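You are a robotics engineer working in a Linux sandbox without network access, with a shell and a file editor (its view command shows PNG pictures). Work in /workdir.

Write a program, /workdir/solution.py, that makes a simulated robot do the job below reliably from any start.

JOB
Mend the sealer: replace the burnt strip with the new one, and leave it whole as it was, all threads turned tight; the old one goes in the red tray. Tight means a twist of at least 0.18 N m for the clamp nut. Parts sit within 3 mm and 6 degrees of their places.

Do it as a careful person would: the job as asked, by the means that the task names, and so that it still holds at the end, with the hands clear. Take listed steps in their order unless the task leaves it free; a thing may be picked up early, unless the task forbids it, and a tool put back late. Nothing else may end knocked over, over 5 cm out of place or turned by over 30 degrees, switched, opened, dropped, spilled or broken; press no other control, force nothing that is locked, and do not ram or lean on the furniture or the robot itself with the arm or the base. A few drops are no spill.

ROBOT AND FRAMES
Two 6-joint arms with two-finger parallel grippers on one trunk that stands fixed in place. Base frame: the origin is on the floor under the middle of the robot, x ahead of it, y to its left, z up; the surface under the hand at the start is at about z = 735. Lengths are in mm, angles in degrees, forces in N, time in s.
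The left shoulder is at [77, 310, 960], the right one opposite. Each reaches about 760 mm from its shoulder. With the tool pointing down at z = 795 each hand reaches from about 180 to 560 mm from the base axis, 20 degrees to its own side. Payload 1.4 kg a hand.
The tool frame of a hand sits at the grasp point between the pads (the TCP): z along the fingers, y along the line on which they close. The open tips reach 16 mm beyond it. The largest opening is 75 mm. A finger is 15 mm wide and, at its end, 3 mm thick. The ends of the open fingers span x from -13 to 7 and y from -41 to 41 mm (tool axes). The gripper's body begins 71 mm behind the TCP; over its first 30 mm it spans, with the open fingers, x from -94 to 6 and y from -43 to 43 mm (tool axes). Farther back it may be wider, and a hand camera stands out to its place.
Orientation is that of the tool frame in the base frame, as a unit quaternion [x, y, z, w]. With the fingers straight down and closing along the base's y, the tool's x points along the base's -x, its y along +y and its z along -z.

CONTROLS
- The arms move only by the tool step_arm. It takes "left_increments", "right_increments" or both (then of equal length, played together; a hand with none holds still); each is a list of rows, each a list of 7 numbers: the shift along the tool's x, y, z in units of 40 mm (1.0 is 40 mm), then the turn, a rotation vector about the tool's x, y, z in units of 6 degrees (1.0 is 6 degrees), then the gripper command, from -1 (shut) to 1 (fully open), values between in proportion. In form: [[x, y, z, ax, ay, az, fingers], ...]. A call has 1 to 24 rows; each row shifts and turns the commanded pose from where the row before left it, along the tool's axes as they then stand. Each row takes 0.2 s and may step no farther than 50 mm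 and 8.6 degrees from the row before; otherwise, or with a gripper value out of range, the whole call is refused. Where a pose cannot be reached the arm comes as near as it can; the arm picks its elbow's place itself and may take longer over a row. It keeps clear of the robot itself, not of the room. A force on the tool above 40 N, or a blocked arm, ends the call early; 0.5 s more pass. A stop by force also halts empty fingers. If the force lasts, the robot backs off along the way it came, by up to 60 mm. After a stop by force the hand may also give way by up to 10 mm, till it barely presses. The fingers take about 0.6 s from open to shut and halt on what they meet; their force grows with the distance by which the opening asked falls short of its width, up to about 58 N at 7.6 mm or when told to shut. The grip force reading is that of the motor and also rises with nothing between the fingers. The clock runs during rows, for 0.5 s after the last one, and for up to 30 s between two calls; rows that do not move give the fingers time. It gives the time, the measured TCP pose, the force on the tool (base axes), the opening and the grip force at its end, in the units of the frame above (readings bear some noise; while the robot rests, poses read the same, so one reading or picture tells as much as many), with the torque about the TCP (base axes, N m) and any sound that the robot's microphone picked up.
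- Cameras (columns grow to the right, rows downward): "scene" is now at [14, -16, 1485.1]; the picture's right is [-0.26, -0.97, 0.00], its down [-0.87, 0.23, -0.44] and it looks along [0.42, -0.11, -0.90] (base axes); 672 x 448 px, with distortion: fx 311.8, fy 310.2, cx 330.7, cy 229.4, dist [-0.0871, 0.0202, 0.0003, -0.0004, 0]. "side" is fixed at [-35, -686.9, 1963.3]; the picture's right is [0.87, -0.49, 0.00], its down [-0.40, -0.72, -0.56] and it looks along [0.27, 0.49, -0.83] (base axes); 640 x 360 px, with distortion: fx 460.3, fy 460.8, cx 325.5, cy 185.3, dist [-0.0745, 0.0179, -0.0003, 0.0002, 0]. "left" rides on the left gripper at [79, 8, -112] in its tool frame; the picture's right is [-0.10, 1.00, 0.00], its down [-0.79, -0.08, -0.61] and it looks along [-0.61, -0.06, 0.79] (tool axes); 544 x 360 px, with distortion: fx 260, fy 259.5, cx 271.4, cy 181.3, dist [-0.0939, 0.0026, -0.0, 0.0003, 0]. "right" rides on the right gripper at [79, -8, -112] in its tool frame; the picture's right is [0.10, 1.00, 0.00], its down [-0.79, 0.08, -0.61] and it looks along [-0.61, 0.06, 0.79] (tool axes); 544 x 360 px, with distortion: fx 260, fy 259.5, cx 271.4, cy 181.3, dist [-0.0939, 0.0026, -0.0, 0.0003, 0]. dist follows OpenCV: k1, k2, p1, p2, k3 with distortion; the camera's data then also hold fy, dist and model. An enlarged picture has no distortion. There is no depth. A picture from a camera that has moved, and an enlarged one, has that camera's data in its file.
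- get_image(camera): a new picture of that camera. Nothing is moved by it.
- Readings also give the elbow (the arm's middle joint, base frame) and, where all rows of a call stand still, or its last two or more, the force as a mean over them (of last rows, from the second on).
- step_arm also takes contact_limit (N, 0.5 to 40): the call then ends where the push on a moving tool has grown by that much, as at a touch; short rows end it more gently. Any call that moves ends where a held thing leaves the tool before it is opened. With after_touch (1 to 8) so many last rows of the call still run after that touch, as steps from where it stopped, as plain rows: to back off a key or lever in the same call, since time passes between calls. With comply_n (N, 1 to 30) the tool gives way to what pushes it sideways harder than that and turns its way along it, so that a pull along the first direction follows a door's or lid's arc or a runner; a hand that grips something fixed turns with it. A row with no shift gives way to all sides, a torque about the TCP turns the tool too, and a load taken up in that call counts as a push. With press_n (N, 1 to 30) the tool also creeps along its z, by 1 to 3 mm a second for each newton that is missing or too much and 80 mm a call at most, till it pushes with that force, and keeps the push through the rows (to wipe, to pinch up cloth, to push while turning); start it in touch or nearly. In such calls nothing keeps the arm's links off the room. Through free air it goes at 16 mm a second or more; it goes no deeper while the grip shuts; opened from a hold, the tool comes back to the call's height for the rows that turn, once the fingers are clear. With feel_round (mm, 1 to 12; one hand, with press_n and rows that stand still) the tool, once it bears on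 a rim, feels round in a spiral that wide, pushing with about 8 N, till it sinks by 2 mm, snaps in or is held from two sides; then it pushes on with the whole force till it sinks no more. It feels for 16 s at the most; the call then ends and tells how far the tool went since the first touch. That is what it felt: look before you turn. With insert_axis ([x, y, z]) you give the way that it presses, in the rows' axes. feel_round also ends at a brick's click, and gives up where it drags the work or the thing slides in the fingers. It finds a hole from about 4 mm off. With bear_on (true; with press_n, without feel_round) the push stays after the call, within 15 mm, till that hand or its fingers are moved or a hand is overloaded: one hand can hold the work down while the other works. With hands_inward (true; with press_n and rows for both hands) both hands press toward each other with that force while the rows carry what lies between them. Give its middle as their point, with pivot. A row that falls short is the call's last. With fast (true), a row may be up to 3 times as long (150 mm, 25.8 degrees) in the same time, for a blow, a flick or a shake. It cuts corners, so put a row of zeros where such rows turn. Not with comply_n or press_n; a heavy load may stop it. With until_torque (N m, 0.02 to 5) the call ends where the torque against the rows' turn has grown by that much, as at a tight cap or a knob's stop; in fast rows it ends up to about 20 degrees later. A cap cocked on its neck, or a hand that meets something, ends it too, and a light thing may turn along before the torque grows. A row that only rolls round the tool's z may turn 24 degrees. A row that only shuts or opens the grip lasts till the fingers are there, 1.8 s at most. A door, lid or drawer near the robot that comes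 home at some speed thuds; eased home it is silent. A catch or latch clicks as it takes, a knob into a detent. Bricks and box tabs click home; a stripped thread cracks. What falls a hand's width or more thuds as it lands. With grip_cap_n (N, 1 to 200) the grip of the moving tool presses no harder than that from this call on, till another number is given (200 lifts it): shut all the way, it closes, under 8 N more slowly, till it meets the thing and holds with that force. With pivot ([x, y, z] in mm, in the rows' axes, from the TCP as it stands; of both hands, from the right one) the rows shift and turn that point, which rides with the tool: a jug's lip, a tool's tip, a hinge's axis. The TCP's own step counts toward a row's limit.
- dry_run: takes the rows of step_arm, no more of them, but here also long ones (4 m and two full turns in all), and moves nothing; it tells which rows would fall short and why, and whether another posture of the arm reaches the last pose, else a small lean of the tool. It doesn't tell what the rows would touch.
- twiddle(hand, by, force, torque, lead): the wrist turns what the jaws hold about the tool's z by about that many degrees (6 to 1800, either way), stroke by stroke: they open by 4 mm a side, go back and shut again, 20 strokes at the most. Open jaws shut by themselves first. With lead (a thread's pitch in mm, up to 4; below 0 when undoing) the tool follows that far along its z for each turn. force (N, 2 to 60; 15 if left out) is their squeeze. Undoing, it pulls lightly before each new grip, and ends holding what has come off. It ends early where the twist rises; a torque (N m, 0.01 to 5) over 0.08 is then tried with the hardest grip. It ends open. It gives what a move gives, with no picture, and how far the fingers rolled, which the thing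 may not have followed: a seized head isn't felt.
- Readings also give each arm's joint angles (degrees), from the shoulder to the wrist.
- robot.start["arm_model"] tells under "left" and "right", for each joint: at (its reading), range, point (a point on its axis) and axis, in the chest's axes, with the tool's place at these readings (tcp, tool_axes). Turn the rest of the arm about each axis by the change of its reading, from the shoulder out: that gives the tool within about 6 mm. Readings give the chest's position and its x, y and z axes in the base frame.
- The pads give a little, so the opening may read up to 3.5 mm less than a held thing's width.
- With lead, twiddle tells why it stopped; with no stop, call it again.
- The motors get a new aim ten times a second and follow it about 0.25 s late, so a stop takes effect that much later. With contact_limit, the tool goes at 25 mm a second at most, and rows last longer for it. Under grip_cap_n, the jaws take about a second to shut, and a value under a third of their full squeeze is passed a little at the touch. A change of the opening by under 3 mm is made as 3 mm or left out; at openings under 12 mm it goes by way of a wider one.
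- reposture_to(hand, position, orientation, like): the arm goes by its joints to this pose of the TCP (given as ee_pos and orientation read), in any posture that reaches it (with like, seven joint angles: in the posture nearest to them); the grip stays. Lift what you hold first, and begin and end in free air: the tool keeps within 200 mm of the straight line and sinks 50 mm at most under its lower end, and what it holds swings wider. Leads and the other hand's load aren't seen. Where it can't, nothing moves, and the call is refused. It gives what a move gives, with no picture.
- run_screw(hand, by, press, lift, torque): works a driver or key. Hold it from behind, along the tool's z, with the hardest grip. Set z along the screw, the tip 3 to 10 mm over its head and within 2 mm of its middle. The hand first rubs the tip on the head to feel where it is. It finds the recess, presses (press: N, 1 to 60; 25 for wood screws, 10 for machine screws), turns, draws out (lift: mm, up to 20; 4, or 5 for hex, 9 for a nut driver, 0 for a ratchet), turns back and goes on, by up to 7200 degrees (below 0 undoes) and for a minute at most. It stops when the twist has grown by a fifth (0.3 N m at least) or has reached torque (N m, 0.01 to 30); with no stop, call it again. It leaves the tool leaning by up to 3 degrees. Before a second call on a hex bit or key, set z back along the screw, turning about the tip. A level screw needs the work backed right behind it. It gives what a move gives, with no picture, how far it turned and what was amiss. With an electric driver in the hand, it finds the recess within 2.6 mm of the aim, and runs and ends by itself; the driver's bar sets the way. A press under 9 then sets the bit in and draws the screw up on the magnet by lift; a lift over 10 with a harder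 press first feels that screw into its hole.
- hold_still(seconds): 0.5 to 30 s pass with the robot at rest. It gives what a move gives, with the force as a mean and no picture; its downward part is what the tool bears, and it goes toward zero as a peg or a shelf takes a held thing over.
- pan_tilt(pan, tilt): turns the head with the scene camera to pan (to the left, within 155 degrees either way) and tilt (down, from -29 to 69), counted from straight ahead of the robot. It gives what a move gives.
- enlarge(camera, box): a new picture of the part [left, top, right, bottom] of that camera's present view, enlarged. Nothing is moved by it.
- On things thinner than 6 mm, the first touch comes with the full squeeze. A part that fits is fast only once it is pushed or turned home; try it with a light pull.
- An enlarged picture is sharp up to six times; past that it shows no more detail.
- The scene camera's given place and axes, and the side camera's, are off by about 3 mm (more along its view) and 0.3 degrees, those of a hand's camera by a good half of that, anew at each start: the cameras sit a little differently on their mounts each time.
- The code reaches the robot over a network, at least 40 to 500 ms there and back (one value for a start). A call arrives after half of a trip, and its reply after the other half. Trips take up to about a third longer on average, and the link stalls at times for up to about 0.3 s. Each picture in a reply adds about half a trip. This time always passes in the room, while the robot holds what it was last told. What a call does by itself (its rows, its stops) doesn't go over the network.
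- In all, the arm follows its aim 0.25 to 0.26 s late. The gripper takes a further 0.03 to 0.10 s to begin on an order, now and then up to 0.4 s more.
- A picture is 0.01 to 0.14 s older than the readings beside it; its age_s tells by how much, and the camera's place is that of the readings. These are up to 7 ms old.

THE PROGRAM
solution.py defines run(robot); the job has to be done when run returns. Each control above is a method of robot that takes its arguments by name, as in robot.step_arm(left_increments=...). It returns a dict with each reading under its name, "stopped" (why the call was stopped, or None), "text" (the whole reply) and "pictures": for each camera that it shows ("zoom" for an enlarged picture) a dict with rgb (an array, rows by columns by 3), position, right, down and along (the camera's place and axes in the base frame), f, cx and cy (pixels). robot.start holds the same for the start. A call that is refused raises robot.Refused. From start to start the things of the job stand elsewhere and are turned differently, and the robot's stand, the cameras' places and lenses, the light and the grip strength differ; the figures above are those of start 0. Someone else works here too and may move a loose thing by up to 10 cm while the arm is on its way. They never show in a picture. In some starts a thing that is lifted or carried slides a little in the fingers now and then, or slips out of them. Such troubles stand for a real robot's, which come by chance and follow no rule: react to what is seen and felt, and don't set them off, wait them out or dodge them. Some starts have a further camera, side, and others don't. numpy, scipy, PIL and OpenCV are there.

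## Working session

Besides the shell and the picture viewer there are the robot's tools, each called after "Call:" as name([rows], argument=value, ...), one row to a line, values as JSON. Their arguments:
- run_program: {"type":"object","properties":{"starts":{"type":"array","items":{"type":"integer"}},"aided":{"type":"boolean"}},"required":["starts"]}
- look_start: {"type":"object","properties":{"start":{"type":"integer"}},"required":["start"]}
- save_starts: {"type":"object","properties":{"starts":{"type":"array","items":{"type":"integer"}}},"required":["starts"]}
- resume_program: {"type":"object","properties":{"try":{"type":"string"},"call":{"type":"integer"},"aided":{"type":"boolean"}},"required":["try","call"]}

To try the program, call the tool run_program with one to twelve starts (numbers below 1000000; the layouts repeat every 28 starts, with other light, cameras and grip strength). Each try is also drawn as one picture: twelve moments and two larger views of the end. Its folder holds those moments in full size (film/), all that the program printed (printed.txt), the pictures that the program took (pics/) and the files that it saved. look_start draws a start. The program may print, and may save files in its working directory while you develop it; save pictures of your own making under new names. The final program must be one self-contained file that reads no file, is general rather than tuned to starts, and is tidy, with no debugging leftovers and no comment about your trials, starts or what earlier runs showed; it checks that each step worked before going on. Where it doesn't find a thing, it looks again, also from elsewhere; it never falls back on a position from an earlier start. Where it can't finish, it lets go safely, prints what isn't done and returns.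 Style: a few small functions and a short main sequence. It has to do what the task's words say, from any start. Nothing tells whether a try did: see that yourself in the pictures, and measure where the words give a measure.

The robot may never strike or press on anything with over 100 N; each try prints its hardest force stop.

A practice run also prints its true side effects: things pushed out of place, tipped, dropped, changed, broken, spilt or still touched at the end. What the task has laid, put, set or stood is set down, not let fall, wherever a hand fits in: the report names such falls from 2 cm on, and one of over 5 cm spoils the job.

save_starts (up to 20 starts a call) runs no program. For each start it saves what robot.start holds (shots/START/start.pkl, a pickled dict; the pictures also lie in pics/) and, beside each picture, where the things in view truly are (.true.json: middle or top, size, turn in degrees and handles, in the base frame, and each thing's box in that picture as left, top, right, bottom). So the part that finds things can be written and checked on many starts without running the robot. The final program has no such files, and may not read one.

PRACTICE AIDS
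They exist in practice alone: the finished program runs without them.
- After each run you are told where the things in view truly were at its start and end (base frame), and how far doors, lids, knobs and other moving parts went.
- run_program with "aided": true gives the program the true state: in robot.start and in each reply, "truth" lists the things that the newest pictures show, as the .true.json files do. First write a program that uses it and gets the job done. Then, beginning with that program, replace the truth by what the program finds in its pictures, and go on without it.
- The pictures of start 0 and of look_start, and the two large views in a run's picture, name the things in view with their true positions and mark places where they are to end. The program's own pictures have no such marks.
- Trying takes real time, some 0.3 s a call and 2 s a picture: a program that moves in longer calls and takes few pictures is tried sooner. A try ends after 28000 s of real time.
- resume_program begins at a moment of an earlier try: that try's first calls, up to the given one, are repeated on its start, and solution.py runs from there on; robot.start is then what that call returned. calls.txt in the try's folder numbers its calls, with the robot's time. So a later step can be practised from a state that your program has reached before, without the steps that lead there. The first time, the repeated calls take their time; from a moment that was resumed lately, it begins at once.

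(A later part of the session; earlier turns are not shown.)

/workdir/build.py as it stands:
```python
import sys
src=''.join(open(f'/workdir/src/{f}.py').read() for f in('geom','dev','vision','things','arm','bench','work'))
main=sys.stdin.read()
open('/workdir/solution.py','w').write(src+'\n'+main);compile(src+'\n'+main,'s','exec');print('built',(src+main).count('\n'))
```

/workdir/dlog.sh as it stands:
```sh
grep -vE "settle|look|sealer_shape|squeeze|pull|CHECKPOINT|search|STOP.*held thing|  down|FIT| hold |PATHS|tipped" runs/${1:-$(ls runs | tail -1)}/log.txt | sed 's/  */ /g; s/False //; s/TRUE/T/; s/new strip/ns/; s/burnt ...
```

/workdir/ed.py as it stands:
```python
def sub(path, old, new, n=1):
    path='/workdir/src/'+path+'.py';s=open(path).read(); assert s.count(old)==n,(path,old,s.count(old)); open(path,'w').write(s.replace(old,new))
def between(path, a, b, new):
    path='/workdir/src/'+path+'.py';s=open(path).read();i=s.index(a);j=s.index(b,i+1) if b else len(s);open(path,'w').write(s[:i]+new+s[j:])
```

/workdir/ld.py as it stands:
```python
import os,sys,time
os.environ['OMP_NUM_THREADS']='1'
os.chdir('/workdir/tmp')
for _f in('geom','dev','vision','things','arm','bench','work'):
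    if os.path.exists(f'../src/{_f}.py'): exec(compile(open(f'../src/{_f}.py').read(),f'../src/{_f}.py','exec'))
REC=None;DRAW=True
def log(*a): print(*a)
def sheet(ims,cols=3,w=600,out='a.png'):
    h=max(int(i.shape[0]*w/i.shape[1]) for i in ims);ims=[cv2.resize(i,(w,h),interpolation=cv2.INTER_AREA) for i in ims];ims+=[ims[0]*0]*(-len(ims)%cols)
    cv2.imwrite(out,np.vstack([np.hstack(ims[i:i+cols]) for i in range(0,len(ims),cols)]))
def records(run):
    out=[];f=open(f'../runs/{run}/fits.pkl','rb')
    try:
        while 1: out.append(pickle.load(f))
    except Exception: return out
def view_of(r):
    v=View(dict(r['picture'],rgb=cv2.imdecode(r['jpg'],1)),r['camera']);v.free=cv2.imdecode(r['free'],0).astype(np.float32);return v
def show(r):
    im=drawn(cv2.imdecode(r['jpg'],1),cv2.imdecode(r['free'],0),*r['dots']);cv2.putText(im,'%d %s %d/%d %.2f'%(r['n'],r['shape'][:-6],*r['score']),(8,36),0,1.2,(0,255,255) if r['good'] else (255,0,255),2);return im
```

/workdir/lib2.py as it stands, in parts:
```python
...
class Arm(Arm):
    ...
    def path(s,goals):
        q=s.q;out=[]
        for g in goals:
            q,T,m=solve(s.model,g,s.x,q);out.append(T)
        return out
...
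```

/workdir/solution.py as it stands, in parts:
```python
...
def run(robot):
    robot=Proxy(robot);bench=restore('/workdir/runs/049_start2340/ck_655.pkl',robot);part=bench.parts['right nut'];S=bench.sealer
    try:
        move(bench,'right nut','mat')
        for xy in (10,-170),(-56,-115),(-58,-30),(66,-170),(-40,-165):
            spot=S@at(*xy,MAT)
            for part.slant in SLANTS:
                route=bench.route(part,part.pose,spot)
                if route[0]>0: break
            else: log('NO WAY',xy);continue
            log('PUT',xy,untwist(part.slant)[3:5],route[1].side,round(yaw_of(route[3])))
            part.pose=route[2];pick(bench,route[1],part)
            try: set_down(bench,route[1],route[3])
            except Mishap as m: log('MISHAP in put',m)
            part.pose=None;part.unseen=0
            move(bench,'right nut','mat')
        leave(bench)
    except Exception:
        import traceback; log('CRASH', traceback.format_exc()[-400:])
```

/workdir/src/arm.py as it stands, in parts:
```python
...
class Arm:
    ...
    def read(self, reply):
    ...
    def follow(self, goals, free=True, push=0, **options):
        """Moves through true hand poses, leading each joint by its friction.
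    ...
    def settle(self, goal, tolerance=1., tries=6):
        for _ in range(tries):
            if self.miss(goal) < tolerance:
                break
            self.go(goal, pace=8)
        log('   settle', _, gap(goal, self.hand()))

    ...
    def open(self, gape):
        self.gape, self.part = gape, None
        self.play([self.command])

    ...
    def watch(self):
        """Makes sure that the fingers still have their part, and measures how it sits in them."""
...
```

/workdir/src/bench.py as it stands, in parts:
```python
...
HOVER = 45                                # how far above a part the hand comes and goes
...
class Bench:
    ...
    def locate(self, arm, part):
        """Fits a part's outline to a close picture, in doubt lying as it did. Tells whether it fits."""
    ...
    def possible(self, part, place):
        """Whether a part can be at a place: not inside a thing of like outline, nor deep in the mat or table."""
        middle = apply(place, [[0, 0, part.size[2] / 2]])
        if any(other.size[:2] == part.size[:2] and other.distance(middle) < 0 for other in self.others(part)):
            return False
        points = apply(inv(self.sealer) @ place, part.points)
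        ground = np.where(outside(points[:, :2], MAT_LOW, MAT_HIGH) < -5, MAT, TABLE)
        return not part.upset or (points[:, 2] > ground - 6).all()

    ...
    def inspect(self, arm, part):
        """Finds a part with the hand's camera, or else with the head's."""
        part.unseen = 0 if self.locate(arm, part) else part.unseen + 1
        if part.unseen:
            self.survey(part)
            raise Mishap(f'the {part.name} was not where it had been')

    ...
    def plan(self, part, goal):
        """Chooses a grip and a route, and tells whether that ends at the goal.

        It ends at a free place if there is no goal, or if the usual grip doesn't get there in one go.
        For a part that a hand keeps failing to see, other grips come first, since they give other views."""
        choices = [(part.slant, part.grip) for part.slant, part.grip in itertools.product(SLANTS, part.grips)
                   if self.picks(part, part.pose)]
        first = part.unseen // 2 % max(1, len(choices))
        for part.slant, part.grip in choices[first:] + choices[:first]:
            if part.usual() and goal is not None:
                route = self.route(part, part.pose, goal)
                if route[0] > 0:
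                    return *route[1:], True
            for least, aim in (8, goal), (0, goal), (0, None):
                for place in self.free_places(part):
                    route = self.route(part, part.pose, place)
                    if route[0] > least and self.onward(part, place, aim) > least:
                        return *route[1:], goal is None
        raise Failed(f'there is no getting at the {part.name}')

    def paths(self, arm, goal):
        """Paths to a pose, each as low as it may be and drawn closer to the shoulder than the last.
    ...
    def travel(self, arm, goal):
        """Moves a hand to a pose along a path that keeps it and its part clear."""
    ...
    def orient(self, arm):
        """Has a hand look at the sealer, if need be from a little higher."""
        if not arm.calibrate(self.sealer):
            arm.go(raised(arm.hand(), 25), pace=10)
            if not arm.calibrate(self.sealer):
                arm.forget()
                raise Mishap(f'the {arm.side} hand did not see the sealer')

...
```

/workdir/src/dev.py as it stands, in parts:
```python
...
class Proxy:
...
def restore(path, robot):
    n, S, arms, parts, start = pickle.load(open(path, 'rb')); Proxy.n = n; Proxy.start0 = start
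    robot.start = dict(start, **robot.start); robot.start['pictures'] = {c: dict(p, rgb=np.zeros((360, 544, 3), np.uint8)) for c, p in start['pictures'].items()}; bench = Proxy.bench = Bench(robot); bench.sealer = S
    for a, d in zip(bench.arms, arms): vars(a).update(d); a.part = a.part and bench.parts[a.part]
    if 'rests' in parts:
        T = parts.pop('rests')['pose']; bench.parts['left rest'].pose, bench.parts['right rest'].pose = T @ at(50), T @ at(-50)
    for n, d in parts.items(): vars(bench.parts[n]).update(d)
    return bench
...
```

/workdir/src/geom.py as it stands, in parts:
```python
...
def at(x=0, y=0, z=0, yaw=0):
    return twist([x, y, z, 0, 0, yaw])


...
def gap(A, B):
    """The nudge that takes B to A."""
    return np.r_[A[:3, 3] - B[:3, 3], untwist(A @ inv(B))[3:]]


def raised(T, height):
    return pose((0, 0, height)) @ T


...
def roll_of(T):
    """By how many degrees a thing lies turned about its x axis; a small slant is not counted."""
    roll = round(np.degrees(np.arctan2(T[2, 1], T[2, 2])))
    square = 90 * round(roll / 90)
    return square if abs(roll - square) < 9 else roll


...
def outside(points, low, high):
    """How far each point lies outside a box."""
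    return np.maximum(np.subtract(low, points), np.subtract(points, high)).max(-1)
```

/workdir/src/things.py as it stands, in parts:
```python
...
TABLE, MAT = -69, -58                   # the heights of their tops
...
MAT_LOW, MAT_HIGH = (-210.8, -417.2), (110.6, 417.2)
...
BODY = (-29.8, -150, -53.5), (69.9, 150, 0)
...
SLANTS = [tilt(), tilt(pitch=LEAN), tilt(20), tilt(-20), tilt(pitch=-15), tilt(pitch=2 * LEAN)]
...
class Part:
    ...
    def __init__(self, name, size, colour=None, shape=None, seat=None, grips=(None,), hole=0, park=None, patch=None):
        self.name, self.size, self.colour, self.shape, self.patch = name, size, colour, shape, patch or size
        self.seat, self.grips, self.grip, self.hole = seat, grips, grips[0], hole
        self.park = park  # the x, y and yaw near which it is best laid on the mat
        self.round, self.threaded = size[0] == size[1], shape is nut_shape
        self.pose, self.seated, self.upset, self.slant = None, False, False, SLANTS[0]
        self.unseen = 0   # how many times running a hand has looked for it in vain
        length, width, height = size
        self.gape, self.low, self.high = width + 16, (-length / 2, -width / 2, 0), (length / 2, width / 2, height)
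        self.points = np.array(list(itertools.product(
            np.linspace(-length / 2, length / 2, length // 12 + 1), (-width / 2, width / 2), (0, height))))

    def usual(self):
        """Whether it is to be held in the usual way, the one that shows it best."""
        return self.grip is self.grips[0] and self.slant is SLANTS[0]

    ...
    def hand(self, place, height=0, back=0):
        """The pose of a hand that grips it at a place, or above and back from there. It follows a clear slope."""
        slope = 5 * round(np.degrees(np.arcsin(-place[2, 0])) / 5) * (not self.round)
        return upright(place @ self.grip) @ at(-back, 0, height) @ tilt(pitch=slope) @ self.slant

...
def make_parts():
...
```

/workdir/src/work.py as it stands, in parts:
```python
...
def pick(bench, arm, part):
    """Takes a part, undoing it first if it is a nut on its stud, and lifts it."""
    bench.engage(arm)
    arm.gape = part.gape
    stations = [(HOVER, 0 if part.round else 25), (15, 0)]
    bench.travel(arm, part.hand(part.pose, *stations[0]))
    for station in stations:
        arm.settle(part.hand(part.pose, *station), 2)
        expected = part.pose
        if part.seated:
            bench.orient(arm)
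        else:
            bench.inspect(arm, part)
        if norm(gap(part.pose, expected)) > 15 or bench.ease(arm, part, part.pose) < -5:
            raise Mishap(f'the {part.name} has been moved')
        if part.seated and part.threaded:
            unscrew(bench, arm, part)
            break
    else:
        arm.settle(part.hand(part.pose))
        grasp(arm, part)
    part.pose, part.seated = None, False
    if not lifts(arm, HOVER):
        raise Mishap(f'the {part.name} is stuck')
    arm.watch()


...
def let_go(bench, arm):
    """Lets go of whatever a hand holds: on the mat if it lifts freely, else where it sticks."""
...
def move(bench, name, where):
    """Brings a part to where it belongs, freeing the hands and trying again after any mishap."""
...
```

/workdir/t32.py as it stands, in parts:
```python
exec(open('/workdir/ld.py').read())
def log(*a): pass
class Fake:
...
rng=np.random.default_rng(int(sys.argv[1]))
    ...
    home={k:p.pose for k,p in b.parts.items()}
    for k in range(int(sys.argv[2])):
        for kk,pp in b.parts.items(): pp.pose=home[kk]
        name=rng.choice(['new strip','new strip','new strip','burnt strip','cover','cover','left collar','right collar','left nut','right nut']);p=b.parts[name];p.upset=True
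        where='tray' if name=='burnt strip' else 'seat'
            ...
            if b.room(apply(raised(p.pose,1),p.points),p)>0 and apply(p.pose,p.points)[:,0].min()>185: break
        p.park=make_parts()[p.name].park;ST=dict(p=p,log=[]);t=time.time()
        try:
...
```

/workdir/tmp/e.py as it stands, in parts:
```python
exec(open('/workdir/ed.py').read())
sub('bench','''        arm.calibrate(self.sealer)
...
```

```bash
cd /workdir && export OMP_NUM_THREADS=1 && python3 - <<'EOF'
exec(open('/workdir/ed.py').read())
sub('things','''        self.unseen = 0 ''','''        self.slants = [slant for slant in SLANTS if not (self.round and roll_of(slant))]  # or a disc would tip
        self.unseen = 0 ''')
sub('bench','itertools.product(SLANTS, part.grips)','itertools.product(part.slants, part.grips)')
sub('work','''        else:
            bench.inspect(arm, part)
        if norm(gap(part.pose, expected))''','''        elif station is stations[0] or part.usual():
            bench.inspect(arm, part)
        else:
            bench.locate(arm, part)  # in a tight spot, little of it may show from so close
        if norm(gap(part.pose, expected))''')
EOF
(timeout 570 python3 t32.py 1 45 7 4 1 0 > tmp/t32a.txt 2>&1 &) ; timeout 570 python3 t32.py 2 45 6 2 8 3 > tmp/t32b.txt 2>&1; sleep 15; wc -l tmp/t32?.txt; grep -h -E "LOOP|FAILED|Error" tmp/t32?.txt | cut -c1-200
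```

```text
  104 tmp/t32a.txt
  180 tmp/t32b.txt
  284 total
6 left collar fell mat [-17. 170.] 92 0 0s FAILED there is no getting at
6 left nut moved mat [ 73. 161.] 127 0 0s FAILED there is no getting at
8 right nut moved mat [  92. -187.] 82 0 0s FAILED there is no getting at
8 left collar fell top [ 29. 115.] 79 0 0s FAILED there is no getting at
```

```bash
cd /workdir && export OMP_NUM_THREADS=1 && tail -2 tmp/t32a.txt | cut -c1-200; sort -t' ' -k1,1 tmp/t32?.txt | grep -oE " [0-9]+s " | tr -d ' s' | sort -n | tail -8 | tr '\n' ' '; grep -hE " [0-9]{2,}s " tmp/t32?.txt | cut -c1-170 | head
```

```text
1 right nut fell mat [  12. -189.] 87 0 0s SEAT
1 new strip fell top [  -1. -115.] 65 180 1s tip(71,-378,88,r90) tip(54,-295,90,r0) SEAT
7 8 8 9 9 14 25 55 7 burnt strip fell top [ 1. -4.] 71 0 14s relay(-173,0,90,r0) relay(-169,-2,90,r0) TRAY
7 left collar moved mat [-38. 168.] 88 0 25s relay(-120,-79,0,r0) SEAT
7 right collar fell mat [ -38. -178.] 91 0 55s relay(-60,-197,-44,r0) SEAT
```

```bash
cd /workdir && export OMP_NUM_THREADS=1 && python3 - <<'EOF'
s=open('t32.py').read()
s=s.replace("    for k in range(int(sys.argv[2])):\n        for kk","    for k in range(1):\n        for kk").replace("name=rng.choice([","name='new strip';_=rng.choice([").replace("        p.park=make_parts()","        p.pose=S@at(-53,-121,MAT,105);p.park=make_parts()")
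s=s.replace("def log(*a): pass","def log(*a): print(*a)")
open('tmp/t33.py','w').write(s)
EOF
timeout 500 python3 -m cProfile -s cumtime tmp/t33.py 1 1 1 | head -30 | cut -c1-170
```

```text
MOVE new strip seat left [ -53. -121.] -75 0 [-170.  -80.] -90 False -80.0 [  0. -15.]
MOVE new strip seat left [-167.81  -82.95] -90 0 [0. 0.] -90 True -30.0 [0. 0.]
1 new strip fell top [ -9. -39.] 96 180 50s relay(-167,-82,-90,r0) SEAT
         68399242 function calls (68384025 primitive calls) in 56.480 seconds

   Ordered by: cumulative time

   ncalls  tottime  percall  cumtime  percall filename:lineno(function)
    402/1    0.003    0.000   56.500   56.500 {built-in method builtins.exec}
        1    0.001    0.001   56.500   56.500 t33.py:1(<module>)
        7    0.003    0.000   56.118    8.017 bench.py:206(plan)
        2    0.000    0.000   50.321   25.161 work.py:309(advance)
     7640    0.044    0.000   35.085    0.005 bench.py:164(ease)
      801    0.028    0.000   32.196    0.040 bench.py:177(route)
     4806    0.011    0.000   32.011    0.007 bench.py:181(<genexpr>)
    13350    0.018    0.000   28.197    0.002 bench.py:170(<genexpr>)
     8900    0.680    0.000   28.131    0.003 arm.py:98(solve)
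    59261    0.970    0.000   24.330    0.000 bench.py:156(room)
      793    0.157    0.000   20.772    0.026 bench.py:190(free_places)
    58058    2.955    0.000   18.006    0.000 arm.py:76(chain)
   533349    1.106    0.000   13.865    0.000 things.py:134(distance)
  1255430    6.291    0.000   13.311    0.000 geom.py:94(outside)
  2935267    8.259    0.000    8.259    0.000 {method 'reduce' of 'numpy.ufunc' objects}
  1383694    0.450    0.000    7.253    0.000 {method 'max' of 'numpy.ndarray' objects}
    58064    0.209    0.000    7.150    0.000 geom.py:59(gap)
  1383694    0.271    0.000    6.803    0.000 _methods.py:41(_amax)
   589495    4.234    0.000    5.996    0.000 _index_tricks_impl.py:344(__getitem__)
    58066    1.407    0.000    5.766    0.000 geom.py:38(untwist)
   652285    2.475    0.000    5.568    0.000 _linalg.py:557(inv)
   517137    0.815    0.000    4.977    0.000 geom.py:34(twist)
```

```bash
cd /workdir && sed -i 's/for part.slant in SLANTS/for part.slant in part.slants/; s/(-56,-115),(-58,-30)/(-60,-115),(-62,-30)/' tmp/main_wall.txt && python3 build.py < tmp/main_wall.txt
```

```text
built 1478
```

Call:
resume_program(try="049_start2340", call=655)

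```text
start 2340: the program ran to its end; ended at 1016 s after 106 calls; force stops 0; side effects: none; picture: runs/054_start2340/film.png
truly, at the start (base frame, mm): new strip middle [360.0, -320.0, 759.0], turned -90.0 degrees; strip cover middle [495.0, -50.0, 811.0], turned -90.0 degrees; clamp collar middle [495.0, 70.0, 813.0], turned -90.0 degrees; clamp collar middle [495.0, -170.0, 813.0], turned -90.0 degrees; clamp nut middle [495.0, 70.0, 826.0], turned -90.0 degrees; clamp nut middle [495.0, -170.0, 826.0], turned -90.0 degrees; red tray top [465.0, 280.0, 750.0], turned -90.0 degrees; scrap tray middle [465.0, 280.0, 759.0], turned -90.0 degrees; green work board middle [445.0, -50.0, 744.0], turned -90.0 degrees; bag sealer middle [512.0, -50.0, 810.0], turned -90.0 degrees
truly, at the end (base frame, mm): strip cover middle [496.0, -50.0, 811.0], turned -90.0 degrees; clamp collar middle [495.0, 71.0, 813.0], turned -98.0 degrees; clamp collar middle [495.0, -170.0, 813.0], turned -90.0 degrees; clamp nut middle [495.0, 70.0, 826.0], turned -83.0 degrees; clamp nut middle [437.0, -165.0, 753.0], turned -46.0 degrees; burnt strip middle [465.0, 283.0, 755.0], turned 0.0 degrees; red tray top [465.0, 280.0, 750.0], turned -90.0 degrees; scrap tray middle [465.0, 280.0, 759.0], turned -90.0 degrees
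```

```bash
cd /workdir && bash dlog.sh | grep -v -E "surveyed|found" | head -40
```

```text
[655 903] MOVE right nut mat right [2 -200] 0 0 [1 -200 ] 0 True 0 [0 0]
[661 913] MISHAP the right nut has been moved
[665 920] MOVE right nut mat right [-65 -147] 15 0 [1 -200 ] 0 True 0 [0 0]
[687 940] PUT (10, -170) [0 20] right -90
[712 964] MOVE right nut mat right [10 -175] -75 0 [1 -200 ] 0 True 0 [0 20]
[735 990] PUT (-60, -115) [0 -15] right 15
[761 1015] CRASH 11, in move
 if advance(bench, part, where):
 ~~~~~~~^^^^^^^^^^^^^^^^^^^^
 File "solution.py", line 1395, in advance
 arm, part.pose, place, final = bench.plan(part, goal)
 ~~~~~~~~~~^^^^^^^^^^^^
 File "solution.py", line 1021, in plan
 raise Failed(f'there is no getting at the {part.name}')
<run_path>.Failed: there is no getting at the right nut
```

```bash
cd /workdir && cat > cdrop.txt <<'EOF'
def run(robot):
    robot=Proxy(robot);bench=restore('/workdir/runs/RUN/ck_CALL.pkl',robot);part=bench.parts['NAME'];todo=list(PLAN)
    def drop(bench,arm,place):
        f,h=todo.pop(0);part.upset=True
        goal=raised(place,HOVER)@inv(arm.hold);path=min(bench.paths(arm,goal),key=lambda p:round(p[0]))[1]
        if f>=1: bench.travel(arm,goal);bench.orient(arm);arm.watch();arm.settle(raised(place,h)@inv(arm.hold));way=[arm.hand()]*2
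        else: k=max(2,int(f*(len(path)-1)));arm.follow(path[1:k]);way=path[k:k+2]
        arm.part=None;orig=robot.step_arm
        def step(**kw):
            for r in kw[arm.side+'_increments']: r[6]=.1
            return orig(**kw)
        robot.step_arm=step;arm.follow(way);del robot.step_arm
        arm.gape=41;log('DROPPED',f,h,gap(arm.hand()@arm.hold,bench.sealer)[:3]);part.pose=None;let_go(bench,arm)
    globals()['fasten']=drop
    try:
        while todo: move(bench,part.name,'seat')
        move(bench,part.name,'mat')
    except Exception:
        import traceback; log('CRASH', traceback.format_exc()[-200:])
EOF
sed "s/RUN/046_start1502/;s/CALL/388/;s/NAME/cover/;s/PLAN/[(.5,0),(.65,0),(.8,0),(.9,0),(1,45),(1,31),(.72,0),(1,39)]/" cdrop.txt | python3 build.py
```

```text
built 1478
```

Call:
resume_program(try="046_start1502", call=388, aided=true)

```text
start 1502: the program ran to its end; ended at 881 s after 202 calls; force stops 0; side effects: none; picture: runs/055_start1502/film.png
truly, at the start (base frame, mm): new strip middle [260.0, -420.0, 759.0], turned -90.0 degrees; strip cover middle [395.0, -150.0, 811.0], turned -90.0 degrees; clamp collar middle [395.0, -30.0, 813.0], turned -90.0 degrees; clamp collar middle [395.0, -270.0, 813.0], turned -90.0 degrees; clamp nut middle [395.0, -30.0, 826.0], turned -90.0 degrees; clamp nut middle [395.0, -270.0, 826.0], turned -90.0 degrees; red tray top [365.0, 180.0, 750.0], turned -90.0 degrees; bag sealer middle [412.0, -150.0, 810.0], turned -90.0 degrees; scrap tray middle [365.0, 180.0, 759.0], turned -90.0 degrees; green work board middle [345.0, -150.0, 744.0], turned -90.0 degrees; sealer leaflet middle [620.0, -150.0, 868.0], turned -90.0 degrees
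truly, at the end (base frame, mm): new strip middle [395.0, -150.0, 809.0], turned -90.0 degrees; strip cover middle [342.0, -132.0, 753.0], turned -90.0 degrees; clamp collar middle [335.0, 49.0, 751.0], turned 0.0 degrees; clamp collar middle [335.0, -349.0, 751.0], turned 0.0 degrees; clamp nut middle [395.0, 49.0, 753.0], turned -66.0 degrees; clamp nut middle [397.0, -351.0, 753.0], turned -10.0 degrees; burnt strip middle [366.0, 180.0, 755.0], turned 0.0 degrees; red tray top [365.0, 180.0, 750.0], turned -90.0 degrees; scrap tray middle [365.0, 180.0, 759.0], turned -90.0 degrees; bag sealer middle [412.0, -150.0, 810.0], turned -90.0 degrees; green work board middle [345.0, -150.0, 744.0], turned -90.0 degrees
```

```bash
cd /workdir && bash dlog.sh | grep -v -E "BORNE" | cut -c1-120 | head -70
```

```text
[388 622] MOVE cover seat right [-120 59] 90 0 [0 0] 90 True -70 [0 0]
[397 633] surveyed cover [-181 142 -58 0 0 92 ] ERR [-5 0 0] yaw 0 T [-177 142 -58] yaw -88 tilt 0
[397 633] MISHAP the cover was not where it had been
[397 633] MOVE cover seat right [-181 142] 92 0 [-119 60] 90 -70 [20 0]
[400 639] found cover [-176 142 -58] 92 0 0 ERR [-0 0 -0] yaw -0 T [-177 142 -58] yaw -88 tilt 0
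[403 641] found cover [-176 142 -58] 92 0 0 ERR [0 0 -0] yaw 0 T [-177 142 -58] yaw -88 tilt 0
[423 661] found cover [-125 60 -59] 90 0 0 ERR [0 -0 -1] yaw 0 T [-126 61 -58] yaw -90 tilt 0
[423 661] MOVE cover seat right [-125 60] 90 0 [0 0] 90 True -70 [0 0]
[426 664] found cover [-125 61 -58] 90 0 0 ERR [0 0 -0] yaw 0 T [-126 61 -58] yaw -90 tilt 0
[429 666] found cover [-124 61 -58 ] 90 0 0 ERR [1 0 0 ] yaw 0 T [-126 61 -58] yaw -90 tilt 0
[437 676] SOUND ['heard: thud']
[437 676] DROPPED 0 0 [-70 35 47 ]
[444 684] surveyed cover [-113 48 -58 0 0 92 ] ERR [-5 -0 0] yaw 2 T [-109 48 -58] yaw -90 tilt 0
[444 684] MOVE cover seat right [-113 48] 92 0 [0 0] 90 True -70 [0 0]
[447 689] found cover [-109 48 -58 ] 90 0 0 ERR [-0 0 -0 ] yaw 0 T [-109 48 -58] yaw -90 tilt 0
[450 692] found cover [-108 48 -58] 90 0 0 ERR [0 0 -0] yaw 0 T [-109 48 -58] yaw -90 tilt 0
[458 702] SOUND ['heard: thud']
[458 702] DROPPED 0 0 [-35 15 48]
[465 710] surveyed cover [-71 26 -58 0 0 92 ] ERR [-2 -1 0] yaw 2 T [-70 27 -58] yaw -90 tilt 0
[465 710] MOVE cover seat left [-71 26] -88 0 [0 0] -90 True -70 [0 0]
[469 718] found cover [-69 25 -58] -90 0 0 ERR [0 -1 -0] yaw -0 T [-70 27 -58] yaw -90 tilt 0
[469 718] MISHAP the cover has been moved
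[473 726] MOVE cover seat left [-69 25 ] -90 0 [-119 60] -90 -70 [20 0]
[476 732] found cover [-68 25 -59] -90 0 0 ERR [1 -1 -1] yaw -0 T [-70 27 -58] yaw -90 tilt 0
[479 734] found cover [-68 25 -59] -90 0 0 ERR [1 -1 -1] yaw -0 T [-70 27 -58] yaw -90 tilt 0
[489 746] DRIFT [-2 4 -8] [2 -4 -1] 3
[499 754] found cover [-120 60 -58] -90 0 0 ERR [0 -0 -0] yaw -0 T [-121 61 -58] yaw -90 tilt 0
[499 754] MOVE cover seat right [-120 60] 90 0 [0 0] 90 True -70 [0 0]
[503 764] found cover [-120 60 -58] 90 0 0 ERR [0 -0 -0] yaw -0 T [-121 61 -58] yaw -90 tilt 0
[506 766] found cover [-121 61 -58] 90 0 0 ERR [-0 0 -0] yaw 0 T [-121 61 -58] yaw -90 tilt 0
[513 776] SOUND ['heard: thud']
[513 776] DROPPED 0 0 [-19 11 45]
[520 783] surveyed cover [-63 28 -58 0 0 92 ] ERR [-3 -1 0] yaw 2 T [-61 29 -58] yaw -90 tilt 0
[520 783] MOVE cover seat left [-63 28] -88 0 [-119 60] -90 -70 [20 0]
[524 791] found cover [-60 28 -59] -90 0 0 ERR [0 -0 -1] yaw 0 T [-61 29 -58] yaw -90 tilt 0
[529 795] found cover [-60 28 -59 ] -90 0 0 ERR [0 -0 -1 ] yaw -0 T [-61 29 -58] yaw -90 tilt 0
[539 807] DRIFT [-2 7 -10] [2 -3 -2] 3
[549 814] found cover [-117 61 -58] -90 0 0 ERR [0 -1 -0] yaw -0 T [-118 63 -58] yaw -90 tilt 0
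[549 814] MOVE cover seat right [-117 61] 90 0 [0 0] 90 True -70 [0 0]
[553 824] found cover [-118 62 -58] 90 0 0 ERR [-0 -0 -0] yaw 0 T [-118 63 -58] yaw -90 tilt 0
[556 826] found cover [-117 62 -57] 90 0 0 ERR [0 -0 0] yaw 0 T [-118 63 -58] yaw -90 tilt 0
[562 836] DROPPED 0 0 [0 1 48]
[569 843] surveyed cover [-55 16 -58 0 0 92 ] ERR [-3 -2 0] yaw 2 T [-53 18 -58] yaw -90 tilt 180
[569 843] MOVE cover seat left [-55 16] -88 0 [-119 60] -90 -70 [20 0]
[580 862] surveyed cover [-55 16 -58 0 0 -88 ] ERR [-3 -2 0] yaw 2 T [-53 18 -58] yaw -90 tilt 180
[580 862] MISHAP the cover was not where it had been
[580 862] MOVE cover seat left [-55 16] -88 0 [-119 60] -90 -70 [20 0]
[586 871] found cover [-19 15 -52] -91 0 -1 ERR [33 -2 5] yaw -0 T [-53 18 -58] yaw -90 tilt 180
[586 871] MISHAP the cover has been moved
[590 881] CRASH ~~~~~~~~~~^^^^^^^^^^^^
 File "solution.py", line 1021, in plan
 raise Failed(f'there is no getting at the {part.name}')
<run_path>.Failed: there is no getting at the cover
```

```bash
cd /workdir && for f in runs/0{2[0-3],46,49}_start*/log.txt; do awk -v f=${f:5:13} '/MOVE/{m=$4" "$5" "$6} /CHECKPOINT picked/{p=$1} /held thing left/ && /STOP/{print f, m, $1, "picked", p, $4,$5,$6,$7; s=1} s&&/pull/{print "    ", $0; s=0} s&&/MISHAP/{s=0} /surveyed/&&t{print "    ",$0;t=0} /held thing left/{t=1}' $f; done | cut -c1-130
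```

```text
020_start7/lo burnt strip tray [300 picked [299 stopped in row 8
     [307 520]    surveyed burnt strip [-27.61  80.14   0.     0.     0.   108.  ] ERR [-4.  3.  0.] yaw 1.0 TRUE [-24.  77.   0.]
021_start58/l burnt strip tray [318 picked [291 stopped in row 1
     [324 630]    surveyed burnt strip [ 4.  4.  0.  0.  0. 90.] ERR [ 4. -1. -9.] yaw 0.0 TRUE [0. 5. 9.] yaw -90.0 tilt 0
     [338 654]    pull [ 1.77 -0.59 44.  ] [-6.8  3.9 -1.4] 13.2
023_start102/ new strip seat [353 picked [352 stopped in row 4
     [361 645]    surveyed new strip [  28.08 -321.99  -58.      0.      0.     80.  ] ERR [ 0. -5. -2.] yaw -1.0 TRUE [  28. -317
023_start781/ new strip seat [328 picked [327 stopped in row 9
     [336 553]    surveyed new strip [ -94.38 -207.83  -58.      0.      0.     90.  ] ERR [ 2. -1. -2.] yaw -1.0 TRUE [ -96. -207
046_start1071 cover mat right [295 picked [276 stopped in row 8
     [295 478]    pull [ 3.46  0.01 46.12] [0.2 0.2 0. ] 0.2
     [302 486]    surveyed cover [-2. -0.  0.  0.  0. 92.] 
049_start2226 new strip seat [348 picked [324 stopped in row 8
     [348 590]    pull [ 2.22 -0.54 45.99] [-1.2  1.1 -1.4] 0.0
     [355 598]    surveyed new strip [-136.44 -265.77  -58.      0.      0.     90.  ] 
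049_start2629 cover seat right [391 picked [390 stopped in row 6
     [399 641]    surveyed cover [-122.03   33.88  -58.      0.      0.     92.  ] 
049_start2629 cover seat right [411 picked [390 stopped in row 6
     [411 658]    pull [-0.07  0.28 32.19] [-0.5 -0.3 -2.1] 0.0
     [418 667]    surveyed cover [-126.03   31.87  -58.      0.      0.     92.  ] 
```

```bash
cd /workdir && python3 - <<'EOF'
exec(open('/workdir/ed.py').read())
sub('bench','''        ground = np.where(outside(points[:, :2], MAT_LOW, MAT_HIGH) < -5, MAT, TABLE)
''','''        over = lambda low, high: outside(points[:, :2], low[:2], high[:2]) < -5
        ground = np.select([over(*BODY), over(MAT_LOW, MAT_HIGH)], [0, MAT], TABLE)
''')
sub('bench','nor deep in the mat or table.','nor sunk in its ground.')
EOF
sed "s/RUN/046_start1502/;s/CALL/388/;s/NAME/cover/;s/PLAN/[(1,31),(1,39),(1,45),(1,45),(1,52)]/" cdrop.txt | python3 build.py
```

```text
built 1479
```

Call:
resume_program(try="046_start1502", call=388, aided=true)

```text
start 1502: the program ran to its end; ended at 816 s after 177 calls; force stops 0; side effects: none; picture: runs/056_start1502/film.png
truly, at the start (base frame, mm): new strip middle [260.0, -420.0, 759.0], turned -90.0 degrees; strip cover middle [395.0, -150.0, 811.0], turned -90.0 degrees; clamp collar middle [395.0, -30.0, 813.0], turned -90.0 degrees; clamp collar middle [395.0, -270.0, 813.0], turned -90.0 degrees; clamp nut middle [395.0, -30.0, 826.0], turned -90.0 degrees; clamp nut middle [395.0, -270.0, 826.0], turned -90.0 degrees; red tray top [365.0, 180.0, 750.0], turned -90.0 degrees; bag sealer middle [412.0, -150.0, 810.0], turned -90.0 degrees; scrap tray middle [365.0, 180.0, 759.0], turned -90.0 degrees; green work board middle [345.0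, -150.0, 744.0], turned -90.0 degrees; sealer leaflet middle [620.0, -150.0, 868.0], turned -90.0 degrees
truly, at the end (base frame, mm): new strip middle [395.0, -150.0, 809.0], turned -90.0 degrees; strip cover middle [274.0, -94.0, 753.0], turned -90.0 degrees; clamp collar middle [335.0, 49.0, 751.0], turned 0.0 degrees; clamp collar middle [335.0, -349.0, 751.0], turned 0.0 degrees; clamp nut middle [395.0, 49.0, 753.0], turned -66.0 degrees; burnt strip middle [366.0, 180.0, 755.0], turned 0.0 degrees; red tray top [365.0, 180.0, 750.0], turned -90.0 degrees; green work board middle [345.0, -150.0, 744.0], turned -90.0 degrees; bag sealer middle [412.0, -150.0, 810.0], turned -90.0 degrees; sealer leaflet middle [620.0, -150.0, 868.0], turned -90.0 degrees; scrap tray middle [365.0, 180.0, 759.0], turned -90.0 degrees
```

```bash
cd /workdir && bash dlog.sh | grep -v -E "BORNE" | sed -E 's/ERR.* T / T /' | cut -c1-120 | sed -n '11,70p'
```

```text
[443 681] DROPPED 1 31 [0 0 32 ]
[450 688] surveyed cover [-4 0 0 0 0 92]  T [-1 0 0] yaw -90 tilt 0
[450 688] MOVE cover seat right [-4 0] 92 0 [0 0] 90 True -70 [0 0]
[453 694] found cover [-0 0 -0] 90 0 0 True  T [-1 0 0] yaw -90 tilt 0
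[469 709] DROPPED 1 39 [0 -0 38]
[476 716] surveyed cover [-2 0 0 0 0 92]  T [1 0 0] yaw -90 tilt 0
[476 716] MOVE cover seat right [-2 0] 92 0 [0 0] 90 True -70 [0 0]
[479 721] found cover [0 1 -0] 90 0 0 True  T [1 0 0] yaw -90 tilt 0
[491 733] DROPPED 1 45 [-0 -0 44]
[498 740] surveyed cover [-4 -2 0 0 0 92]  T [0 -1 0] yaw -90 tilt 0
[498 740] MOVE cover seat right [-4 -2] 92 0 [0 0] 90 True -70 [0 0]
[501 746] found cover [-0 -0 -0] 90 0 0 True  T [0 -1 0] yaw -90 tilt 0
[513 757] DROPPED 1 45 [0 -0 45]
[520 765] surveyed cover [-4 0 0 0 0 92]  T [0 0 0] yaw -90 tilt 0
[520 765] MOVE cover seat right [-4 0] 92 0 [0 0] 90 True -70 [0 0]
[523 770] found cover [-0 1 -0] 90 0 0 True  T [0 0 0] yaw -90 tilt 0
[537 784] DROPPED 1 52 [1 1 52]
[544 791] surveyed cover [-2 -2 0 0 0 92]  T [0 0 0] yaw -90 tilt 0
[544 791] MOVE cover mat right [-2 -2] 92 0 [-119 60] 90 True -70 [0 0]
[547 796] found cover [0 0 -0] 90 0 0 True  T [0 0 0] yaw -90 tilt 0
[565 816] found cover [-120 57 -58] 90 0 0  T [-121 56 -58] yaw -90 tilt 0
```

```bash
cd /workdir && python3 final.py tmp/final.py && python3 build.py < main_full.txt && rm -rf src_057 && cp -r src src_057; python3 -c "print([n%28 for n in (3001,3034,3063,3094,3147,3170,3205,3238,3287,3315,3366)])"
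```

```text
unused arg overview points
dev left: ['MAT_TINT = np.array([-.12, -.22])  # log(red / green) and log(blue / green) of the green mat', '        """Looks at the sealer to learn where the hand truly is. Tells whether it was seen."""']
lines 1372 longest 118
built 1465
[5, 10, 11, 14, 11, 6, 13, 18, 11, 11, 6]
```

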